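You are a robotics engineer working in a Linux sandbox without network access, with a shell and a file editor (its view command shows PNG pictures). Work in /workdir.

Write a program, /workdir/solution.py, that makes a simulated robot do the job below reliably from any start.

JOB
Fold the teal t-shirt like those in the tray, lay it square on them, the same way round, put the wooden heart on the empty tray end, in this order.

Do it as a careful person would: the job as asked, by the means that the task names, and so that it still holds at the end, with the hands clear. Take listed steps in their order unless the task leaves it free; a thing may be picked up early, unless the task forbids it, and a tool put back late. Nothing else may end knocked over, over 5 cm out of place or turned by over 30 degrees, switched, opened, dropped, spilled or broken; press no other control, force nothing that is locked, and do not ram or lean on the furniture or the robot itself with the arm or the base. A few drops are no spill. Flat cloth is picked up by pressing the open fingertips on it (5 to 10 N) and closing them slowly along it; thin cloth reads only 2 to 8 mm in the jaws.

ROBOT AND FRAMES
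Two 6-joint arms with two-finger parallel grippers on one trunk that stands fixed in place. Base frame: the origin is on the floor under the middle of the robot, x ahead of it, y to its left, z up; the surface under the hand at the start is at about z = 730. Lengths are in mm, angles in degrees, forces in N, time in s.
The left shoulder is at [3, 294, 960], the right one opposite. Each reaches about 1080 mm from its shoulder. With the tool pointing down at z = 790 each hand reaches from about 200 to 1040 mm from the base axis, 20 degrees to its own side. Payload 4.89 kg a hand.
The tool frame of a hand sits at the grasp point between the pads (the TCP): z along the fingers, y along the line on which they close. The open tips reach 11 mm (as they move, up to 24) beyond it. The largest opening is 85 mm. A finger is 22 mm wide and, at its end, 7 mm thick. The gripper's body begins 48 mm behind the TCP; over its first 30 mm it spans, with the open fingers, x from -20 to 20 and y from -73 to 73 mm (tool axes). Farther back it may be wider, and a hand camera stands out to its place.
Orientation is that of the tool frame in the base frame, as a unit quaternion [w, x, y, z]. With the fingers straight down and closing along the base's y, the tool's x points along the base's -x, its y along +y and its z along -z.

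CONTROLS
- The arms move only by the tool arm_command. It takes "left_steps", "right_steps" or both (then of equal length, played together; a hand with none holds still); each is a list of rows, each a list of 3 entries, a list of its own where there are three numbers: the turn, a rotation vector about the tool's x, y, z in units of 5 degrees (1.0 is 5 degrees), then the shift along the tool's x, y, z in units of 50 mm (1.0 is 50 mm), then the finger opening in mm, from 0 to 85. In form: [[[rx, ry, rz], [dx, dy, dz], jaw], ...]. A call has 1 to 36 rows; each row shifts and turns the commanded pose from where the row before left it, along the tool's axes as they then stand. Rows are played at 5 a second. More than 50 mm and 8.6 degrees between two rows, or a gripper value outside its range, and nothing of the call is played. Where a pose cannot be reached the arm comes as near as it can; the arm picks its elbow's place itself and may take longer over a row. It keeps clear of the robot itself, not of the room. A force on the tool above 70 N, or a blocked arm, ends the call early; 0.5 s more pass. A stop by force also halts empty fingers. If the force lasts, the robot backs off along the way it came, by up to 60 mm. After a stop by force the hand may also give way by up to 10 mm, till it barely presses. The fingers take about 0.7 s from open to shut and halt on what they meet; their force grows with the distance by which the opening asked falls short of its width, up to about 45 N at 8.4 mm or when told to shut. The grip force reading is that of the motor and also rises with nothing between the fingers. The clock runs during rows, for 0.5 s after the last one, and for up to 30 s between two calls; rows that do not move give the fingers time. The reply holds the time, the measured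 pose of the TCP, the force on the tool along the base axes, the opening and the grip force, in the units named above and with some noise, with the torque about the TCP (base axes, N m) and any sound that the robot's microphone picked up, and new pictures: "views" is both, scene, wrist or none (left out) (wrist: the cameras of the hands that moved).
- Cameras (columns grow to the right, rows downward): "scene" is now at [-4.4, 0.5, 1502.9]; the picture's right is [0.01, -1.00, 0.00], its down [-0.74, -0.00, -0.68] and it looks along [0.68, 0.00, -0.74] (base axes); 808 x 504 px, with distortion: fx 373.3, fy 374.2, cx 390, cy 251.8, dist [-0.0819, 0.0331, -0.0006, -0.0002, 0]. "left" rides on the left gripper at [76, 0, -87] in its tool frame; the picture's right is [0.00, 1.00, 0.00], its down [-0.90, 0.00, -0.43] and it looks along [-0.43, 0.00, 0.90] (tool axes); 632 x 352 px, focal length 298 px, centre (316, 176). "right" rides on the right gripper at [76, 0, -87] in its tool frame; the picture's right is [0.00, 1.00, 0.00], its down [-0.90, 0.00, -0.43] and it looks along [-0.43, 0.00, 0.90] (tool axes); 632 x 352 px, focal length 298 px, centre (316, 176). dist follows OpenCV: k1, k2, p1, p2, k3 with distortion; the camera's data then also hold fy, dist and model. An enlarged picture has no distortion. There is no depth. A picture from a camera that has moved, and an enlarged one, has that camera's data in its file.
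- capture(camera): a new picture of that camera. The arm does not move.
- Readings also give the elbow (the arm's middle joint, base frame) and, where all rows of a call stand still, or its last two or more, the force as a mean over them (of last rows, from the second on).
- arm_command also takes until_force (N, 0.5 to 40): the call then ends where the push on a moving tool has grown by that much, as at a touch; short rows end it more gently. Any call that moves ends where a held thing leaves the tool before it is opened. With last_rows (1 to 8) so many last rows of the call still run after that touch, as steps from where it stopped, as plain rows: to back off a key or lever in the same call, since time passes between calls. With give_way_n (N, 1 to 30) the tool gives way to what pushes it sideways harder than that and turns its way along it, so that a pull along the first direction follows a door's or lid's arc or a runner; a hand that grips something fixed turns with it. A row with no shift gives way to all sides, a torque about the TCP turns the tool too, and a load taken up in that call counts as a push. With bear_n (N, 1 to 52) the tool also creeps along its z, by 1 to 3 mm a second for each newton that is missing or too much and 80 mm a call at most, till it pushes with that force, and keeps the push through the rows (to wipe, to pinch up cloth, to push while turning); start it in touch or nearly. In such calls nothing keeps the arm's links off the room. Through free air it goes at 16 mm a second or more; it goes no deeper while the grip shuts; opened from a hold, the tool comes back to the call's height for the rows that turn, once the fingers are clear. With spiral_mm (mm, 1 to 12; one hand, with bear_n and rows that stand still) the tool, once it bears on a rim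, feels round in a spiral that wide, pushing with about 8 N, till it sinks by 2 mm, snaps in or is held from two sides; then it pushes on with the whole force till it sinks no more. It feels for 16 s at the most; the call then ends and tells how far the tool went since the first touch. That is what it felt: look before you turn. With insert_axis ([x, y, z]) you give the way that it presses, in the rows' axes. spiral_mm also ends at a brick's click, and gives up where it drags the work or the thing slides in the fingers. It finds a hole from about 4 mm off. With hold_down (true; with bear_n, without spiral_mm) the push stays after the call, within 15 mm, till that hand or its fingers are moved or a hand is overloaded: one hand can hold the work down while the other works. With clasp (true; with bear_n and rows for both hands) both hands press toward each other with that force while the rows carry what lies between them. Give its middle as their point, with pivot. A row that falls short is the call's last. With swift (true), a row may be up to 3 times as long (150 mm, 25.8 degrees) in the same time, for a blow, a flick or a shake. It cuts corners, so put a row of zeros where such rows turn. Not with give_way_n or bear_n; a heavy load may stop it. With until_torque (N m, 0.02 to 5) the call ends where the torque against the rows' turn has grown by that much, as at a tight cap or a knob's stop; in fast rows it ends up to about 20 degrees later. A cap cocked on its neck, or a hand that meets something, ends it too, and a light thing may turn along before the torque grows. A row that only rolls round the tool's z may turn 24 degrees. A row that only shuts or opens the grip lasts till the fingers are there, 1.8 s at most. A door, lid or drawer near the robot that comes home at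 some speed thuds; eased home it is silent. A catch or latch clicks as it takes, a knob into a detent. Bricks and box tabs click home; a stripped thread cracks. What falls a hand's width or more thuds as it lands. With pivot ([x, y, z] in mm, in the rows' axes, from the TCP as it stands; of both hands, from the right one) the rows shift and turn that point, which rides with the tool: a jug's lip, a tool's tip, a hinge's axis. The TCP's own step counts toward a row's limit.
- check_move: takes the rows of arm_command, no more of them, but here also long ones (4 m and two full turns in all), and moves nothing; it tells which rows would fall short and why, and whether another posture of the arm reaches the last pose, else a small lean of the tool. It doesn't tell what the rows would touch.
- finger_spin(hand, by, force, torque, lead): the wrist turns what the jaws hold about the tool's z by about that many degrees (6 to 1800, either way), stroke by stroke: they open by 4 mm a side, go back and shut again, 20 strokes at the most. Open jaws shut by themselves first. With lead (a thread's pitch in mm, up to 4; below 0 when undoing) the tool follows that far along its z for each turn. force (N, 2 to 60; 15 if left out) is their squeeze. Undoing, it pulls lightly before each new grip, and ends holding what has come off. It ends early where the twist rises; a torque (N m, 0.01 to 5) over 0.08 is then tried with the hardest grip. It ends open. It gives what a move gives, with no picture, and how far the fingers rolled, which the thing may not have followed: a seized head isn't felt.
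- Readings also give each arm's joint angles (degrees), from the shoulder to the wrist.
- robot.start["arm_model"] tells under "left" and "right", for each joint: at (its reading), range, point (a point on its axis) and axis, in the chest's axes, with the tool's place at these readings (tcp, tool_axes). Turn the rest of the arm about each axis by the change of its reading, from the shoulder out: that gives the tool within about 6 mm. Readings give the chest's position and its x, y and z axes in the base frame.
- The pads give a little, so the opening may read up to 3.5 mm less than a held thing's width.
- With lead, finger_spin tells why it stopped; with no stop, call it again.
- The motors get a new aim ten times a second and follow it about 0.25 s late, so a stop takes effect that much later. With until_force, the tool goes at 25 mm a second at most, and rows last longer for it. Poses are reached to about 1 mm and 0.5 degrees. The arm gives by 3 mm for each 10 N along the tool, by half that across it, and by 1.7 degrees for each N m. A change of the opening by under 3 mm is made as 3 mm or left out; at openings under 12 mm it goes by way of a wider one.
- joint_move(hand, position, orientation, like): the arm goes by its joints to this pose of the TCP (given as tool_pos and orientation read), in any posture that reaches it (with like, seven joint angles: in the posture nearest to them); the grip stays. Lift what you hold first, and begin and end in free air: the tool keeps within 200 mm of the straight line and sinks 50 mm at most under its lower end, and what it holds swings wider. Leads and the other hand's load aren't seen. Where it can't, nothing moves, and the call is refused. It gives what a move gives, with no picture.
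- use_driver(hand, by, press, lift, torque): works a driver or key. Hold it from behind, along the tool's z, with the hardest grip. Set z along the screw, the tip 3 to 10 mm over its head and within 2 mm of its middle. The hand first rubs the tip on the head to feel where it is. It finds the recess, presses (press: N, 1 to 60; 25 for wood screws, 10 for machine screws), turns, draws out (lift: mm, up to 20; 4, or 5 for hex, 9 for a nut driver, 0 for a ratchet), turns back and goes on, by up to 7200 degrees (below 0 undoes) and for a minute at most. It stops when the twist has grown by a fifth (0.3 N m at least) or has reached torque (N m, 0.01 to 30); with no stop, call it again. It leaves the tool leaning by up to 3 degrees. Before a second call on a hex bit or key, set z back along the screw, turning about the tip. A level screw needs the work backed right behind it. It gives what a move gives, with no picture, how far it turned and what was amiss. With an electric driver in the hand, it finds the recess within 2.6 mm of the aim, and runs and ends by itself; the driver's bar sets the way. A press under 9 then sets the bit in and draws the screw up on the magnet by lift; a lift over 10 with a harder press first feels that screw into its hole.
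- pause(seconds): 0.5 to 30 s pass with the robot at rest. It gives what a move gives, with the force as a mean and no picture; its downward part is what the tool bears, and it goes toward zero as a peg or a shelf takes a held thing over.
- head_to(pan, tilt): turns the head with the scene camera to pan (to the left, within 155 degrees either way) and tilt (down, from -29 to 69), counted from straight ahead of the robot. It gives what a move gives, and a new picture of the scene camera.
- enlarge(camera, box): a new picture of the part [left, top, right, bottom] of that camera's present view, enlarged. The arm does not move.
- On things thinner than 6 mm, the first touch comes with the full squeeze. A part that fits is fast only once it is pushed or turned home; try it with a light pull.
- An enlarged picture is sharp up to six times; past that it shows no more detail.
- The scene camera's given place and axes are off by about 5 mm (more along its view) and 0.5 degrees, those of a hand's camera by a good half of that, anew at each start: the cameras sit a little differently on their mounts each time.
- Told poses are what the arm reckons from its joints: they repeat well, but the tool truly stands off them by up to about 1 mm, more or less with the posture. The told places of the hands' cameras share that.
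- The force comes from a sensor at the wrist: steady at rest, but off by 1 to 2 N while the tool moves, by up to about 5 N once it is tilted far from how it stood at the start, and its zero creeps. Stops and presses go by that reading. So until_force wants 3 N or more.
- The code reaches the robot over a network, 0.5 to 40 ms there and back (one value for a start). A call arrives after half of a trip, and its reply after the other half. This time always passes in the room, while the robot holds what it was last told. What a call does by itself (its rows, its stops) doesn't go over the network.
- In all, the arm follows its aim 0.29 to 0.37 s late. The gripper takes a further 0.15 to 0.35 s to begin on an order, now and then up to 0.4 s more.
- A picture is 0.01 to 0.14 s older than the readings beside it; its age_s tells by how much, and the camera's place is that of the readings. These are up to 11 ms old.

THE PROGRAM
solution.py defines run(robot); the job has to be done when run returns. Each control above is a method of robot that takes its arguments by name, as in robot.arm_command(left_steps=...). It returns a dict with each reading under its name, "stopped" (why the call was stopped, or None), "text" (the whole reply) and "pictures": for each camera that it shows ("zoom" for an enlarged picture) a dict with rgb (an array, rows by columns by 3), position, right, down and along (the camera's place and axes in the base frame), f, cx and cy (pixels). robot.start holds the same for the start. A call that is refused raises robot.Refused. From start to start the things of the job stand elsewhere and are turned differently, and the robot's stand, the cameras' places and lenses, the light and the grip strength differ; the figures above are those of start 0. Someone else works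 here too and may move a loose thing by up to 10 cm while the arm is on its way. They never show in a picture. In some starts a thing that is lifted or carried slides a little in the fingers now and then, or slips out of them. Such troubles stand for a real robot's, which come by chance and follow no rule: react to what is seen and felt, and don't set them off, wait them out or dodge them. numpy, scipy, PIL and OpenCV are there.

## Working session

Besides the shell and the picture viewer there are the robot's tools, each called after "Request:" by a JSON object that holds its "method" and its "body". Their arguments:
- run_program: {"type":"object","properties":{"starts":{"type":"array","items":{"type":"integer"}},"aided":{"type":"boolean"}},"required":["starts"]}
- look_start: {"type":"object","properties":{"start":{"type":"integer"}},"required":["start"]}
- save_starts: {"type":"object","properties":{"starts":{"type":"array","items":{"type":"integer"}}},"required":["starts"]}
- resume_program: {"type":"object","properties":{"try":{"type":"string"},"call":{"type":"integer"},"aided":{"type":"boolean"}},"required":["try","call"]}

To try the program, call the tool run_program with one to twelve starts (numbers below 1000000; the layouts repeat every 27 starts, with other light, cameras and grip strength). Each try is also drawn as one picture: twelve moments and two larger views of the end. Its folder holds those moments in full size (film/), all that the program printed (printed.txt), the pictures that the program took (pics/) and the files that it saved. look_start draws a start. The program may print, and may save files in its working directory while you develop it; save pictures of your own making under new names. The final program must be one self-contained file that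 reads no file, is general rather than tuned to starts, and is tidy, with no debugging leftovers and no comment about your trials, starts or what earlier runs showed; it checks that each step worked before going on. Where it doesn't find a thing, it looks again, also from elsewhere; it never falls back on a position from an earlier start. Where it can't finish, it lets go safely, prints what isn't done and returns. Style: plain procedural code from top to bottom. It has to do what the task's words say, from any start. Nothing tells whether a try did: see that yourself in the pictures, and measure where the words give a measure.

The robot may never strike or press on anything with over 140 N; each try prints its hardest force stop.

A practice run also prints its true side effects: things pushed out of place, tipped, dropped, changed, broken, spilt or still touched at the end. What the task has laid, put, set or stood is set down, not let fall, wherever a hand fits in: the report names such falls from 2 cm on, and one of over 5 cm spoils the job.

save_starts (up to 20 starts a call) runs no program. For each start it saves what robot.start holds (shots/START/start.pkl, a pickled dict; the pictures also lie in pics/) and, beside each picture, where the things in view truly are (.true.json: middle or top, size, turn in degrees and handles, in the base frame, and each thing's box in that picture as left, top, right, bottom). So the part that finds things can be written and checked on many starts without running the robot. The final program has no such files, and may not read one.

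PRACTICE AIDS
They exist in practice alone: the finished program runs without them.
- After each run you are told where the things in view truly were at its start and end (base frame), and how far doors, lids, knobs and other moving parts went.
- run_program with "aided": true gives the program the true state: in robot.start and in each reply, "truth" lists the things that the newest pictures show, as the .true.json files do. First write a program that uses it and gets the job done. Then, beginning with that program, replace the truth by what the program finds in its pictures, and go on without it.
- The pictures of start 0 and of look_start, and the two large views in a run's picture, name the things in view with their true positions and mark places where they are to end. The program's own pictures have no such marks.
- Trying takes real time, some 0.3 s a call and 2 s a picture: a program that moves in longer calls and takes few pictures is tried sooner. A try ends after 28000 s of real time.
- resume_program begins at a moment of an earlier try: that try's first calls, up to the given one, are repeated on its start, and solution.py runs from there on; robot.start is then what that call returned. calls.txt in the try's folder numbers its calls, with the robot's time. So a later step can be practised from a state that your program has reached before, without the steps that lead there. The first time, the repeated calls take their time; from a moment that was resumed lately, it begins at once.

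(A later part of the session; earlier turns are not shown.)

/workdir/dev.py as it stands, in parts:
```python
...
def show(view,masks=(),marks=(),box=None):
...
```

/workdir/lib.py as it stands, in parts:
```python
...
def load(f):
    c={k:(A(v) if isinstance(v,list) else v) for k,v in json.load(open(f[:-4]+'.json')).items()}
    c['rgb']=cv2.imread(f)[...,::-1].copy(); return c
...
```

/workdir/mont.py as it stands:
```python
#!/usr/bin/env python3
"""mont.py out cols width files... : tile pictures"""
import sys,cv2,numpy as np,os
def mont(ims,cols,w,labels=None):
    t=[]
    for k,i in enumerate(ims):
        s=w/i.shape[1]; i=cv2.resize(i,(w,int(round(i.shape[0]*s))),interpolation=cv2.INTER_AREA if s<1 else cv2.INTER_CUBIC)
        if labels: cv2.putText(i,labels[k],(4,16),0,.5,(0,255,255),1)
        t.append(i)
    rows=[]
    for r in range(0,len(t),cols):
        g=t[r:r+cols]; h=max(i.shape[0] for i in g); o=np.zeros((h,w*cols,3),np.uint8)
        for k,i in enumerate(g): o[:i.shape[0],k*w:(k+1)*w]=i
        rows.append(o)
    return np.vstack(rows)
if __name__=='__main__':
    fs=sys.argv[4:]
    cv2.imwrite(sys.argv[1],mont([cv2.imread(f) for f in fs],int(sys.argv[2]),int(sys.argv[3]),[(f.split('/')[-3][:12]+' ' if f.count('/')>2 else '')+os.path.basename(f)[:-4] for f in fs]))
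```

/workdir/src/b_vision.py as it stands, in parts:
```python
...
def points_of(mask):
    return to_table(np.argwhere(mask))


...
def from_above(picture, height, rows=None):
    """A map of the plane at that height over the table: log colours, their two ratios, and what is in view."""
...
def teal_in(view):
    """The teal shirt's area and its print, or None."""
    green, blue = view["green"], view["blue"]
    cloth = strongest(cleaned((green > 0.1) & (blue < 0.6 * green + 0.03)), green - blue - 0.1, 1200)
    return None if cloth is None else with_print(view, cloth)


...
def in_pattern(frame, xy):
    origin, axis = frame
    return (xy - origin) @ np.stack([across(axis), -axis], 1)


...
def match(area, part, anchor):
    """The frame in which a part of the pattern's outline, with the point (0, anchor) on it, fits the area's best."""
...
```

View /workdir/tmp/seq1.png

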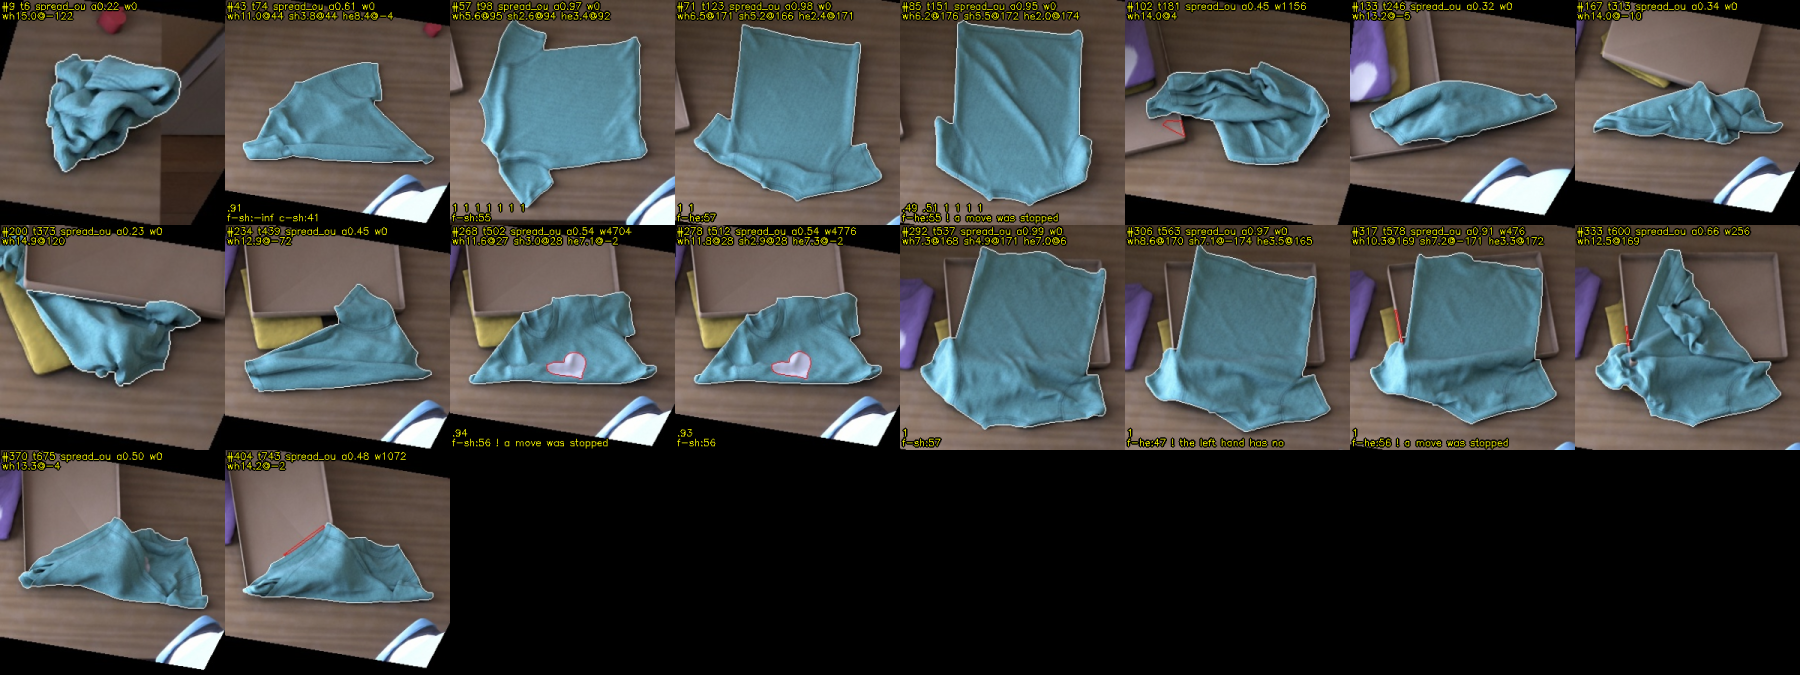

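View /workdir/tmp/seq.png

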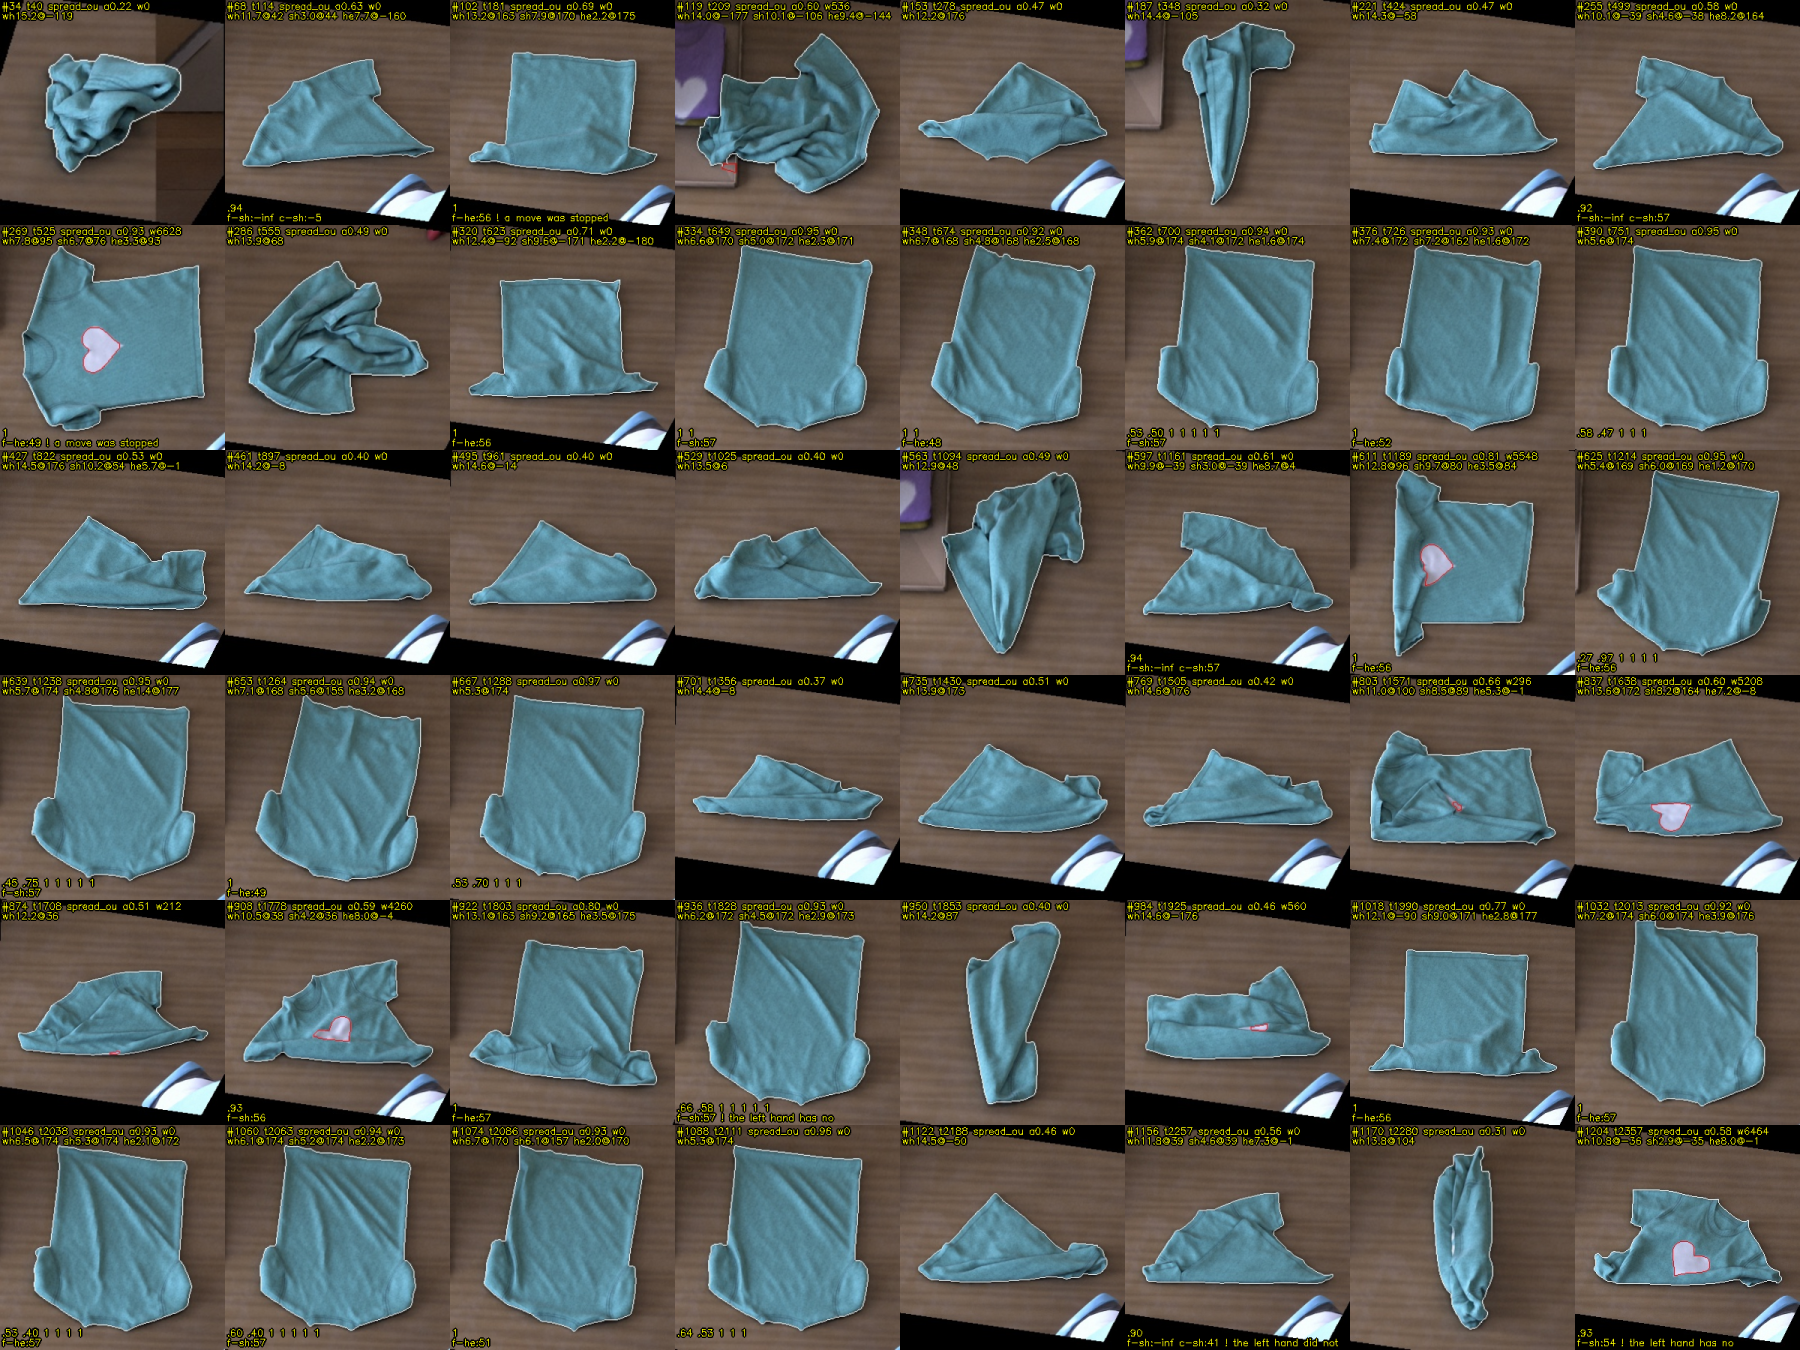

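```bash
cd /workdir; python3 - <<'EOF'
import subprocess,cv2,numpy as np
rows=[]
for s in (0,2,4,5,7,9,10,13,20):
    subprocess.run(f'W=225 python3 seq.py 014_start{s} 1 4 4',shell=True,capture_output=True); im=cv2.imread('tmp/seq.png'); cv2.putText(im,str(s),(190,215),0,.7,(0,0,255),2); rows.append(im)
rows.append(rows[0]*0)
cv2.imwrite('tmp/m.png',np.vstack([np.hstack(rows[k:k+2]) for k in range(0,10,2)]))
EOF
for s in 5 7 12 20 21; do grep -B3 -m1 "passed its limit" runs/014_start$s/log.txt | cut -c1-200; echo; done
```

```text
#827 go<release<stretch_and_lay t=1653 |l [841.  91. 816.] F[ 0. -4. -1.] w26.4 |r [ 810. -235.  806.] F[-1.  3.  1.] w25.6  
#828 go<park<release t=1654 |l [841.  92. 883.] F[ 0. -4. -1.] w26.4 |r [ 809. -235.  882.] F[-1.  2.  1.] w25.6  
#829 go<travel<park t=1656 |l [697. 180. 939.] F[ 0. -2. -1.] w25.2 |r [ 678. -285.  938.] F[-0.  1.  0.] w26.0  stopped in row 4 (left hand): the force on the tool passed i
     ['stops so far: 1, the hardest at 80 N', 'stopped in row 4 (left hand): the force on the tool passed its limit at 80 N (the readings are from after the stop); the commanded pose is now the measur

#174 go<release<stretch_and_lay t=325 |l [834.  38. 814.] F[-0. -1. -0.] w26.5 |r [ 813. -271.  804.] F[-1.  2. -1.] w26.5  
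#175 go<park<release t=326 |l [833.  38. 882.] F[ 0. -0. -1.] w26.5 |r [ 811. -271.  881.] F[-1.  2. -2.] w26.5  
#176 go<travel<park t=327 |l [674. 138. 947.] F[ -3. -48.  -1.] w26.5 |r [ 662. -298.  943.] F[ 2. 49. -0.] w26.7  stopped in row 4 (right hand): the force on the tool passed 
     ['stops so far: 1, the hardest at 84 N', 'stopped in row 4 (right hand): the force on the tool passed its limit at 84 N (the readings are from after the stop); the commanded pose is now the measu

#96 go<park<release t=174 |l [825. -55. 883.] F[ 0. -1. -1.] w25.5 |r [ 813. -378.  882.] F[ 0.  1. -1.] w26.5  
     ['stops so far: 1']
#97 go<travel<park t=175 |l [673.  69. 944.] F[ -1. -47.  -0.] w24.8 |r [ 671. -369.  939.] F[ 1. 46.  0.] w26.8  stopped in row 4 (right hand): the force on the tool passed 
     ['stops so far: 2, the hardest at 84 N', 'stopped in row 4 (right hand): the force on the tool passed its limit at 84 N (the readings are from after the stop); the commanded pose is now the measu

#555 go<release<stretch_and_lay t=1083 |l [837.  84. 812.] F[-0. -1. -1.] w25.6 |r [ 809. -227.  805.] F[-0.  1. -1.] w25.6  
#556 go<park<release t=1085 |l [836.  86. 883.] F[-1. -1. -2.] w25.6 |r [ 809. -228.  880.] F[-1.  1. -1.] w25.6  
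#557 go<travel<park t=1086 |l [679. 165. 943.] F[ -2. -51.  -1.] w25.6 |r [ 665. -266.  940.] F[ 2. 50.  0.] w25.6  stopped in row 4 (left hand): the force on the tool passed i
     ['stops so far: 1, the hardest at 94 N', 'stopped in row 4 (left hand): the force on the tool passed its limit at 94 N (the readings are from after the stop); the commanded pose is now the measur

#112 go<release<stretch_and_lay t=201 |l [829. -33. 813.] F[-0. -2.  0.] w26.0 |r [ 812. -366.  804.] F[ 1.  1. -2.] w25.6  
#113 go<park<release t=202 |l [829. -33. 883.] F[-1. -1. -0.] w26.0 |r [ 810. -366.  881.] F[ 1.  1. -2.] w25.6  
#114 go<travel<park t=204 |l [691.  88. 942.] F[-0.  0.  1.] w26.4 |r [ 684. -393.  936.] F[ 1. -2. -1.] w26.8  stopped in row 4 (right hand): the force on the tool passed 
     ['stops so far: 1, the hardest at 83 N', 'stopped in row 4 (right hand): the force on the tool passed its limit at 83 N (the readings are from after the stop); the commanded pose is now the measu
```

View /workdir/tmp/m.png

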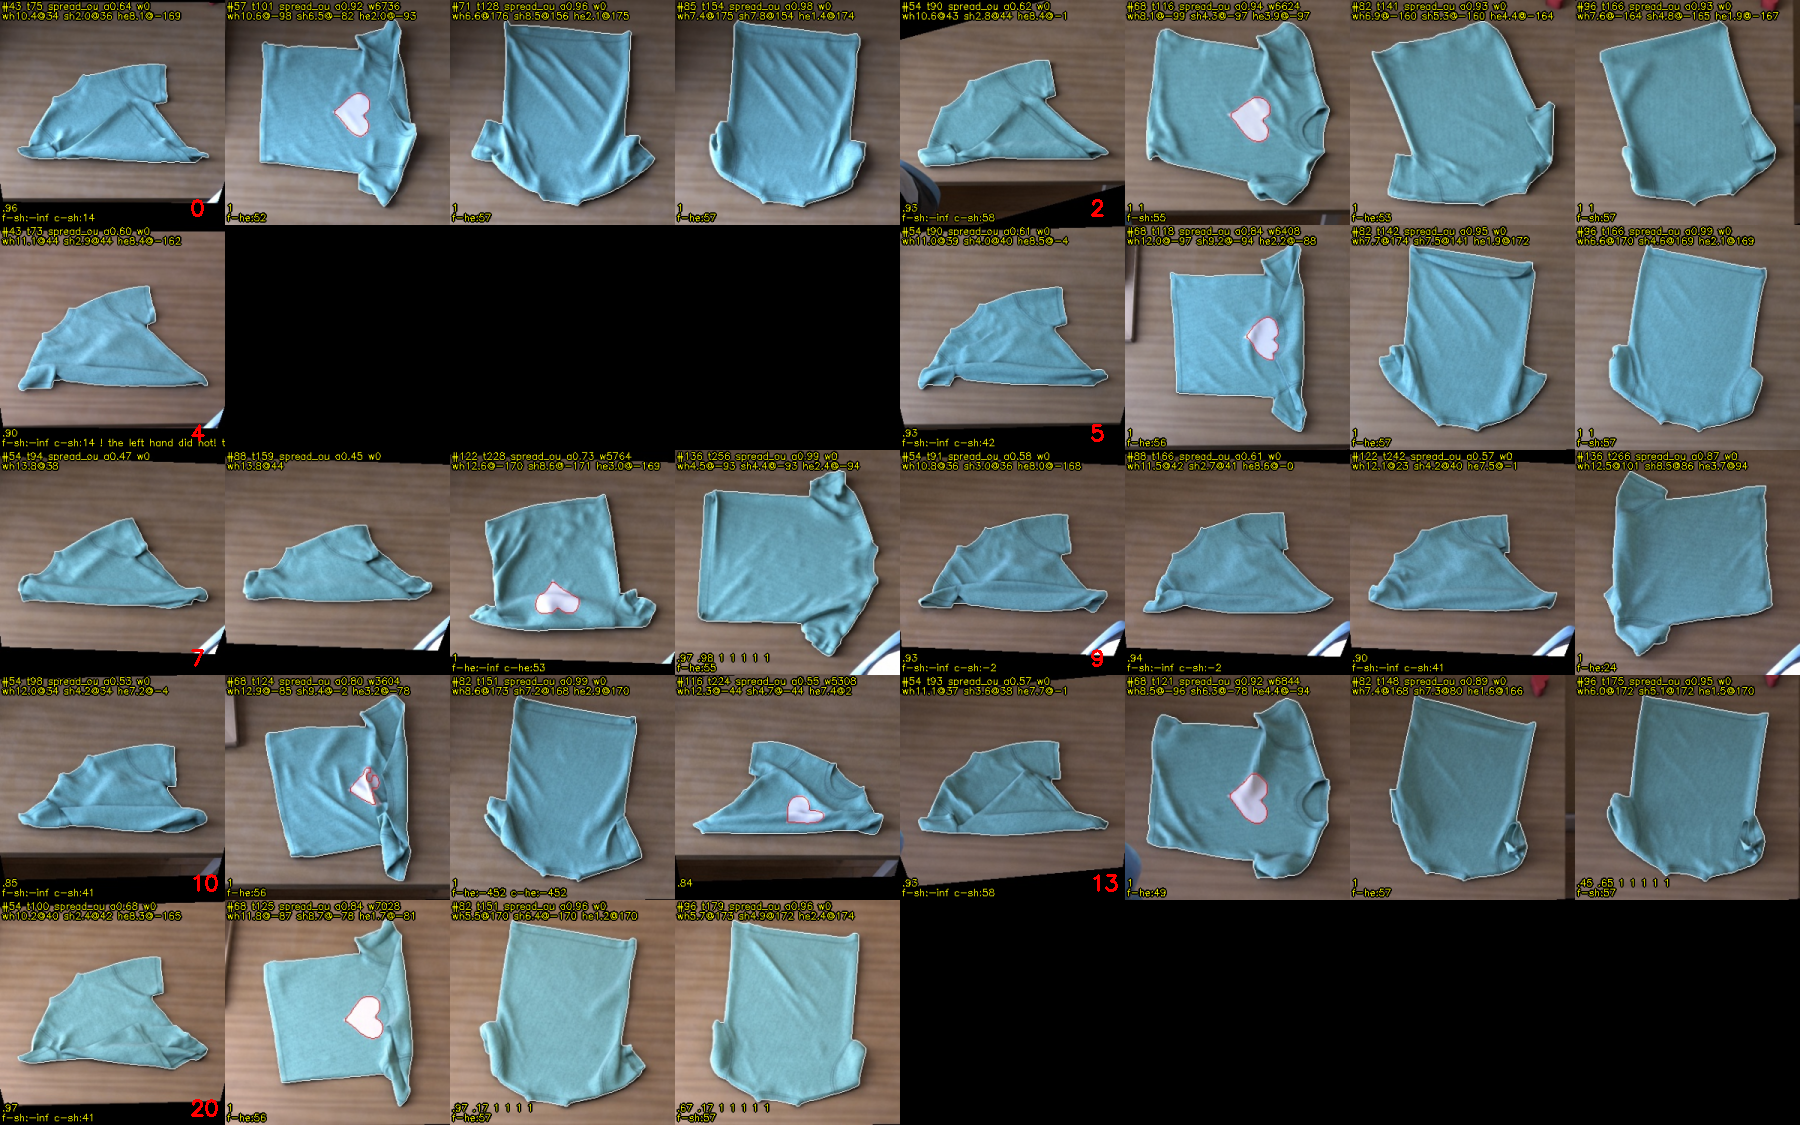

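```bash
cd /workdir; for d in runs/014_*; do grep -B2 -E "^(Spreading|Trying).*did not get" $d/log.txt | grep -E "^#" | awk -v d=${d##*start} '{print d, $0}' | sed -E 's/F\[[^]]*\]//g; s/ +/ /g' | cut -c1-130 | tail -n +2 | head -7; done; grep -h "^     \[" runs/014_*/log.txt | sed -E 's/[0-9.]+/N/g' | cut -c1-200 | sort | uniq -c | sort -rn | head -20; grep -n "^55\|^54 \|^ *54" runs/014_start4/calls.txt | cut -c1-300
```

```text
0 #532 go<carry<stretch_and_lay t=1057 |l [378. -18. 971.] w4.4 |r [777. -33. 958.] w3.3 
0 #533 go<let_go<spread_out t=1058 |l [394. -42. 970.] w4.4 |r [780. -36. 957.] w3.3 
10 #191 go<stretch_and_lay<spread_out t=388 |l [ 801. -357. 1130.] w3.2 |r [ 479. -371. 1151.] w3.6 
10 #239 go<stretch_and_lay<spread_out t=482 |l [ 482. 252. 1151.] w4.0 |r [ 861. 240. 1136.] w3.6 stopped in row 8 (right hand): t
10 #240 go<carry<stretch_and_lay t=485 |l [484. -32. 900.] w4.0 |r [872. -42. 892.] w3.6 
10 #241 go<let_go<spread_out t=486 |l [483. -34. 907.] w4.0 |r [869. -50. 920.] w3.6 
10 #894 go<stretch_and_lay<spread_out t=1790 |l [ 492. 253. 1151.] w3.6 |r [ 856. 240. 1138.] w3.6 stopped in row 6 (left hand): t
10 #895 go<carry<stretch_and_lay t=1792 |l [492. -71. 862.] w3.6 |r [864. -99. 835.] w3.6 
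2 #366 go<pinch<unravel t=740 |r [392. 427. 847.] w40.0 
2 #368 go<release<let_go t=742 |l [ 332. 730. 1120.] w40.5 |r [381. 427. 891.] w40.0 
2 #369 go<travel<park t=744 |l [ 332. 731. 1116.] w40.5 |r [380. 392. 897.] w40.0 
4 #54 go<park<release t=98 |l [ 376. -230. 857.] w25.6 |r [ 757. -224. 879.] w25.6 
4 #55 set_jaws<release<let_go t=99 |l [ 375. -230. 856.] w40.8 |r [ 757. -225. 879.] w40.8 
4 #56 go<release<let_go t=100 |l [ 374. -242. 873.] w40.8 |r [ 757. -254. 914.] w40.4 
9 #873 go<stretch_and_lay<spread_out t=1664 |l [ 381. -369. 1150.] w3.2 |r [ 691. -373. 1149.] w3.2 
9 #934 go<carry<stretch_and_lay t=1775 |l [ 381. -186. 1133.] w3.5 |r [ 732. -182. 1150.] w3.2 
9 #1029 go<carry<stretch_and_lay t=1967 |l [ 373. -192. 1137.] w4.9 |r [ 724. -187. 1147.] w3.5 
   1820      ['stops so far: N, the hardest at N N']
   1056      ['stops so far: N']
      6      ['stops so far: N, the hardest at N N', 'stopped in row N (right hand): the force on the tool passed its limit at N N (the readings are from after the stop); the commanded pose is now the measure
      6      ['stops so far: N, the hardest at N N', 'stopped in row N (left hand): the force on the tool passed its limit at N N (the readings are from after the stop); the commanded pose is now the measured
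      4      ['stops so far: N', 'stopped in row N (left hand): the arm was blocked (arm near the other arm); the commanded pose is now the measured one']
      1      ['stops so far: N, the hardest at N N', 'stopped in row N (right hand): the held thing left the tool; the commanded pose is now the measured one']
      1      ['stops so far: N, the hardest at N N', 'stopped in row N (left hand): the held thing left the tool; the commanded pose is now the measured one']
      1      ['stopped in row N (right hand): the held thing left the tool; the commanded pose is now the measured one']
      1      ['heard: crack', 'stops so far: N, the hardest at N N', 'stopped in row N (left hand): the force on the tool passed its limit at N N (the readings are from after the stop); the commanded pose is 
54:54 97.6 s arm_command
55:55 98.9 s arm_command
```

```bash
cd /workdir; grep -B4 -m2 "no longer" runs/014_start7/log.txt | cut -c1-150; n=$(grep -B2 -m1 "no longer" runs/014_start7/log.txt | grep -o "^#[0-9]*" | tr -d '#'); echo $n; python3 mont.py tmp/m.png 3 400 runs/014_start7/v${n}_off.jpg $(ls runs/014_start7/pics/$((n-1))_*.png runs/014_start7/pics/${n}_*.png runs/014_start7/pics/$((n+1))_*.png 2>/dev/null| head -2); grep -h OFFSET runs/014_*/log.txt | awk '{print $NF}' | sort -n | awk '{a[NR]=$1} END{print NR,a[int(NR*.5)],a[int(NR*.9)],a[int(NR*.95)],a[int(NR*.97)],a[NR]}'; grep -h OFFSET runs/014_*/log.txt | awk '$NF>0.1{print}' | sort | uniq -c | sort -k1,1n | head -20
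```

```text
#252 go<travel<pinch t=473 |r [397. -52. 883.] F[0. 0. 0.] w40.5  
     ['stops so far: 1, the hardest at 84 N']
#253 pinch<unravel<spread_out t=473 capture 
  OFFSET [398. -51.] [36.  2.] 0.267
Spreading out again: the shirt is no longer where it was seen
--
#259 go<travel<pinch t=479 |r [399. -51. 883.] F[-0. -0.  0.] w40.5  
     ['stops so far: 1, the hardest at 84 N']
#260 pinch<unravel<spread_out t=479 capture 
  OFFSET [398. -50.] [36.  2.] 0.278
Spreading out again: the shirt is no longer where it was seen
253
934 0.013 0.033 0.052 0.243 0.289
      1   OFFSET [ 857. -113.] [-36. -36.] 0.183
      1   OFFSET [398. -48.] [36.  2.] 0.276
      1   OFFSET [398. -49.] [36.  2.] 0.262
      1   OFFSET [398. -50.] [36.  0.] 0.278
      1   OFFSET [398. -50.] [36.  2.] 0.267
      1   OFFSET [398. -50.] [36.  2.] 0.276
      1   OFFSET [398. -50.] [36.  2.] 0.278
      1   OFFSET [398. -50.] [36.  2.] 0.281
      1   OFFSET [398. -51.] [36.  2.] 0.264
      1   OFFSET [398. -51.] [36.  2.] 0.267
      1   OFFSET [398. -51.] [36.  2.] 0.283
      1   OFFSET [398. -51.] [36.  2.] 0.286
      1   OFFSET [398. -51.] [36.  2.] 0.289
      1   OFFSET [398. -52.] [36.  2.] 0.243
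      1   OFFSET [398. -52.] [36.  2.] 0.246
      1   OFFSET [398. -52.] [36.  2.] 0.248
      1   OFFSET [398. -52.] [36.  2.] 0.262
      1   OFFSET [398. -52.] [36.  2.] 0.266
      1   OFFSET [398. -52.] [36.  2.] 0.276
      1   OFFSET [398. -52.] [36.  2.] 0.288
```

View /workdir/tmp/m.png

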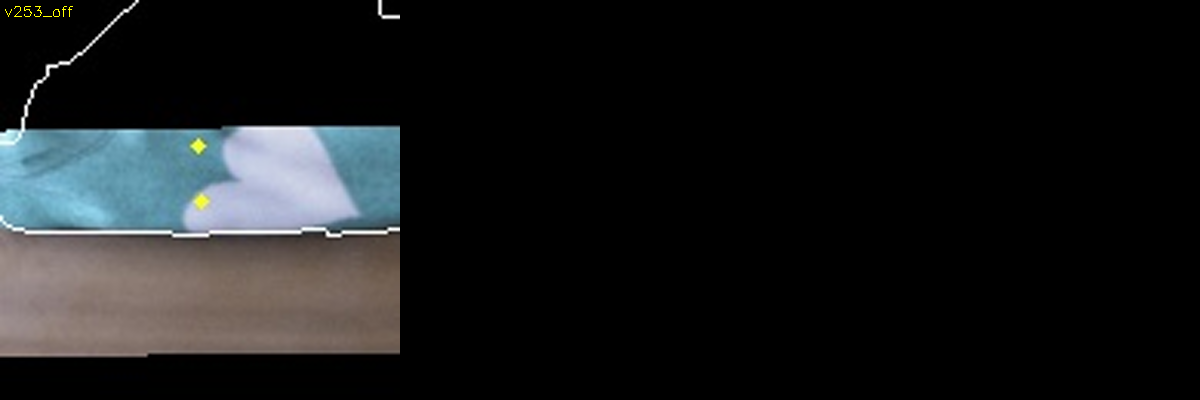

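```bash
cd /workdir; python3 -c "
import json
for t in json.load(open('shots/1/pics/000_scene.true.json')) if True else []:
    print(t)" 2>&1 | cut -c1-300 | head; ls runs/014_start1/pics | head -12 | tr '\n' ' '; cat > tmp/t8.py <<'EOF'
import sys,pickle,glob; sys.path.insert(0,'/workdir')
from dev import *
for f in sorted(glob.glob('src/*.py')): exec(open(f).read())
out=[]
for d in sorted(glob.glob('runs/014_*')):
    zs=sorted(glob.glob(d+'/pics/*_zoom.png'),key=lambda f:int(os.path.basename(f).split('_')[0]))
    sees=[l.split() for l in open(d+'/log.txt') if l.startswith('  SEE')]
    for z,w in zip(zs,sees):
        if w[1]=='spread_out':
            v=from_above(lib.load(z),5); f=teal_in(v)
            if f is None: continue
            c=points_of(f[0]).mean(0)
            out.append((d[-7:].strip('_tars'),os.path.basename(z)[:-9],np.packbits(f[0]),f[1].sum()*4,show(v,f,(),(*c,290)),c))
pickle.dump(out,open('tmp/states.pkl','wb')); print(len(out))
EOF
time python3 tmp/t8.py
```

```text
time_s
things
000_left.json 000_left.png 000_right.json 000_right.png 000_scene.json 000_scene.png 002_scene.json 002_scene.png 003_scene.json 003_scene.png 004_scene.json 004_scene.png 389
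real	0m37.507s
user	0m34.257s
sys	0m4.336s
```

```bash
cd /workdir; python3 -c "
import json
for t in json.load(open('shots/1/pics/000_scene.true.json'))['things']:
    print(t)" 2>&1 | cut -c1-260 | head; cat > tmp/t9.py <<'EOF'
import sys,pickle,glob; sys.path.insert(0,'/workdir')
from dev import *
from mont import mont
for f in sorted(glob.glob('src/*.py')): exec(open(f).read())
S=pickle.load(open('tmp/states.pkl','rb')); R=[]
for d,n,pk,w,im,c in S:
    area=np.unpackbits(pk)[:580*950].reshape(MAP_SHAPE)>0
    if area.sum()*4<.84*SHIRT_AREA: continue
    fr,mis=match(area,lambda u,v:(u<140)|(v>230),15)
    uv=in_pattern(fr,points_of(area))
    top=uv[abs(uv[:,0])<70,1].min(); hem=[uv[abs(uv[:,0]-u)<8,1].max() for u in(-120,0,120)]
    sl=[(s*uv[:,0])[(uv[:,1]<200)].max() for s in(1,-1)]
    shd=[uv[abs(uv[:,0]-u)<5,1].min() for u in(-90,90)]
    R.append((mis,d,n,im,f'{d}#{n} {mis:.1f} L{hem[1]-top:.0f} sk{hem[0]-hem[2]:.0f} s{sl[0]:.0f},{sl[1]:.0f}'))
R.sort(key=lambda r:r[0]); print(len(R),np.percentile([r[0] for r in R],[10,25,50,75,90])*10)
sel=[R[int(k)] for k in np.linspace(0,len(R)-1,32)]
ims=[]
for r in sel:
    im=cv2.resize(r[3],(225,225)); cv2.putText(im,r[4],(1,10),0,.36,(0,255,255),1); ims.append(im)
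cv2.imwrite('tmp/m.png',mont(ims,8,225))
EOF
time python3 tmp/t9.py
```

```text
{'name': 'teal t-shirt', 'centre': [632.0, -300.0, 763.0], 'corners': [[528.0, -243.0, 742.0], [601.0, -375.0, 800.0], [714.0, -376.0, 735.0], [714.0, -215.0, 741.0]], 'top_z': 833.0, 'own_corners': [[564.0, -233.0, 732.0], [741.0, -245.0, 735.0], [700.0, -308
{'name': 'wooden heart', 'centre': [789.0, -288.0, 739.0], 'size': [45.0, 40.0, 18.0], 'yaw': -173.0, 'tilt': 0, 'foot_top_z': [730.0, 748.0], 'box': [531, 204, 549, 220]}
{'name': 'empty tray end', 'top': [527.0, 434.0, 734.0], 'size': [220.0, 110.0], 'yaw': -103.0}
{'name': 'folded purple t-shirt', 'centre': [696.0, 390.0, 765.0], 'size': [189.0, 229.0, 21.0], 'yaw': -102.0, 'tilt': 0, 'foot_top_z': [755.0, 776.0], 'box': [236, 177, 330, 245]}
156 [26. 31. 43. 62. 85.]
real	0m30.197s
user	0m29.948s
sys	0m0.439s
```

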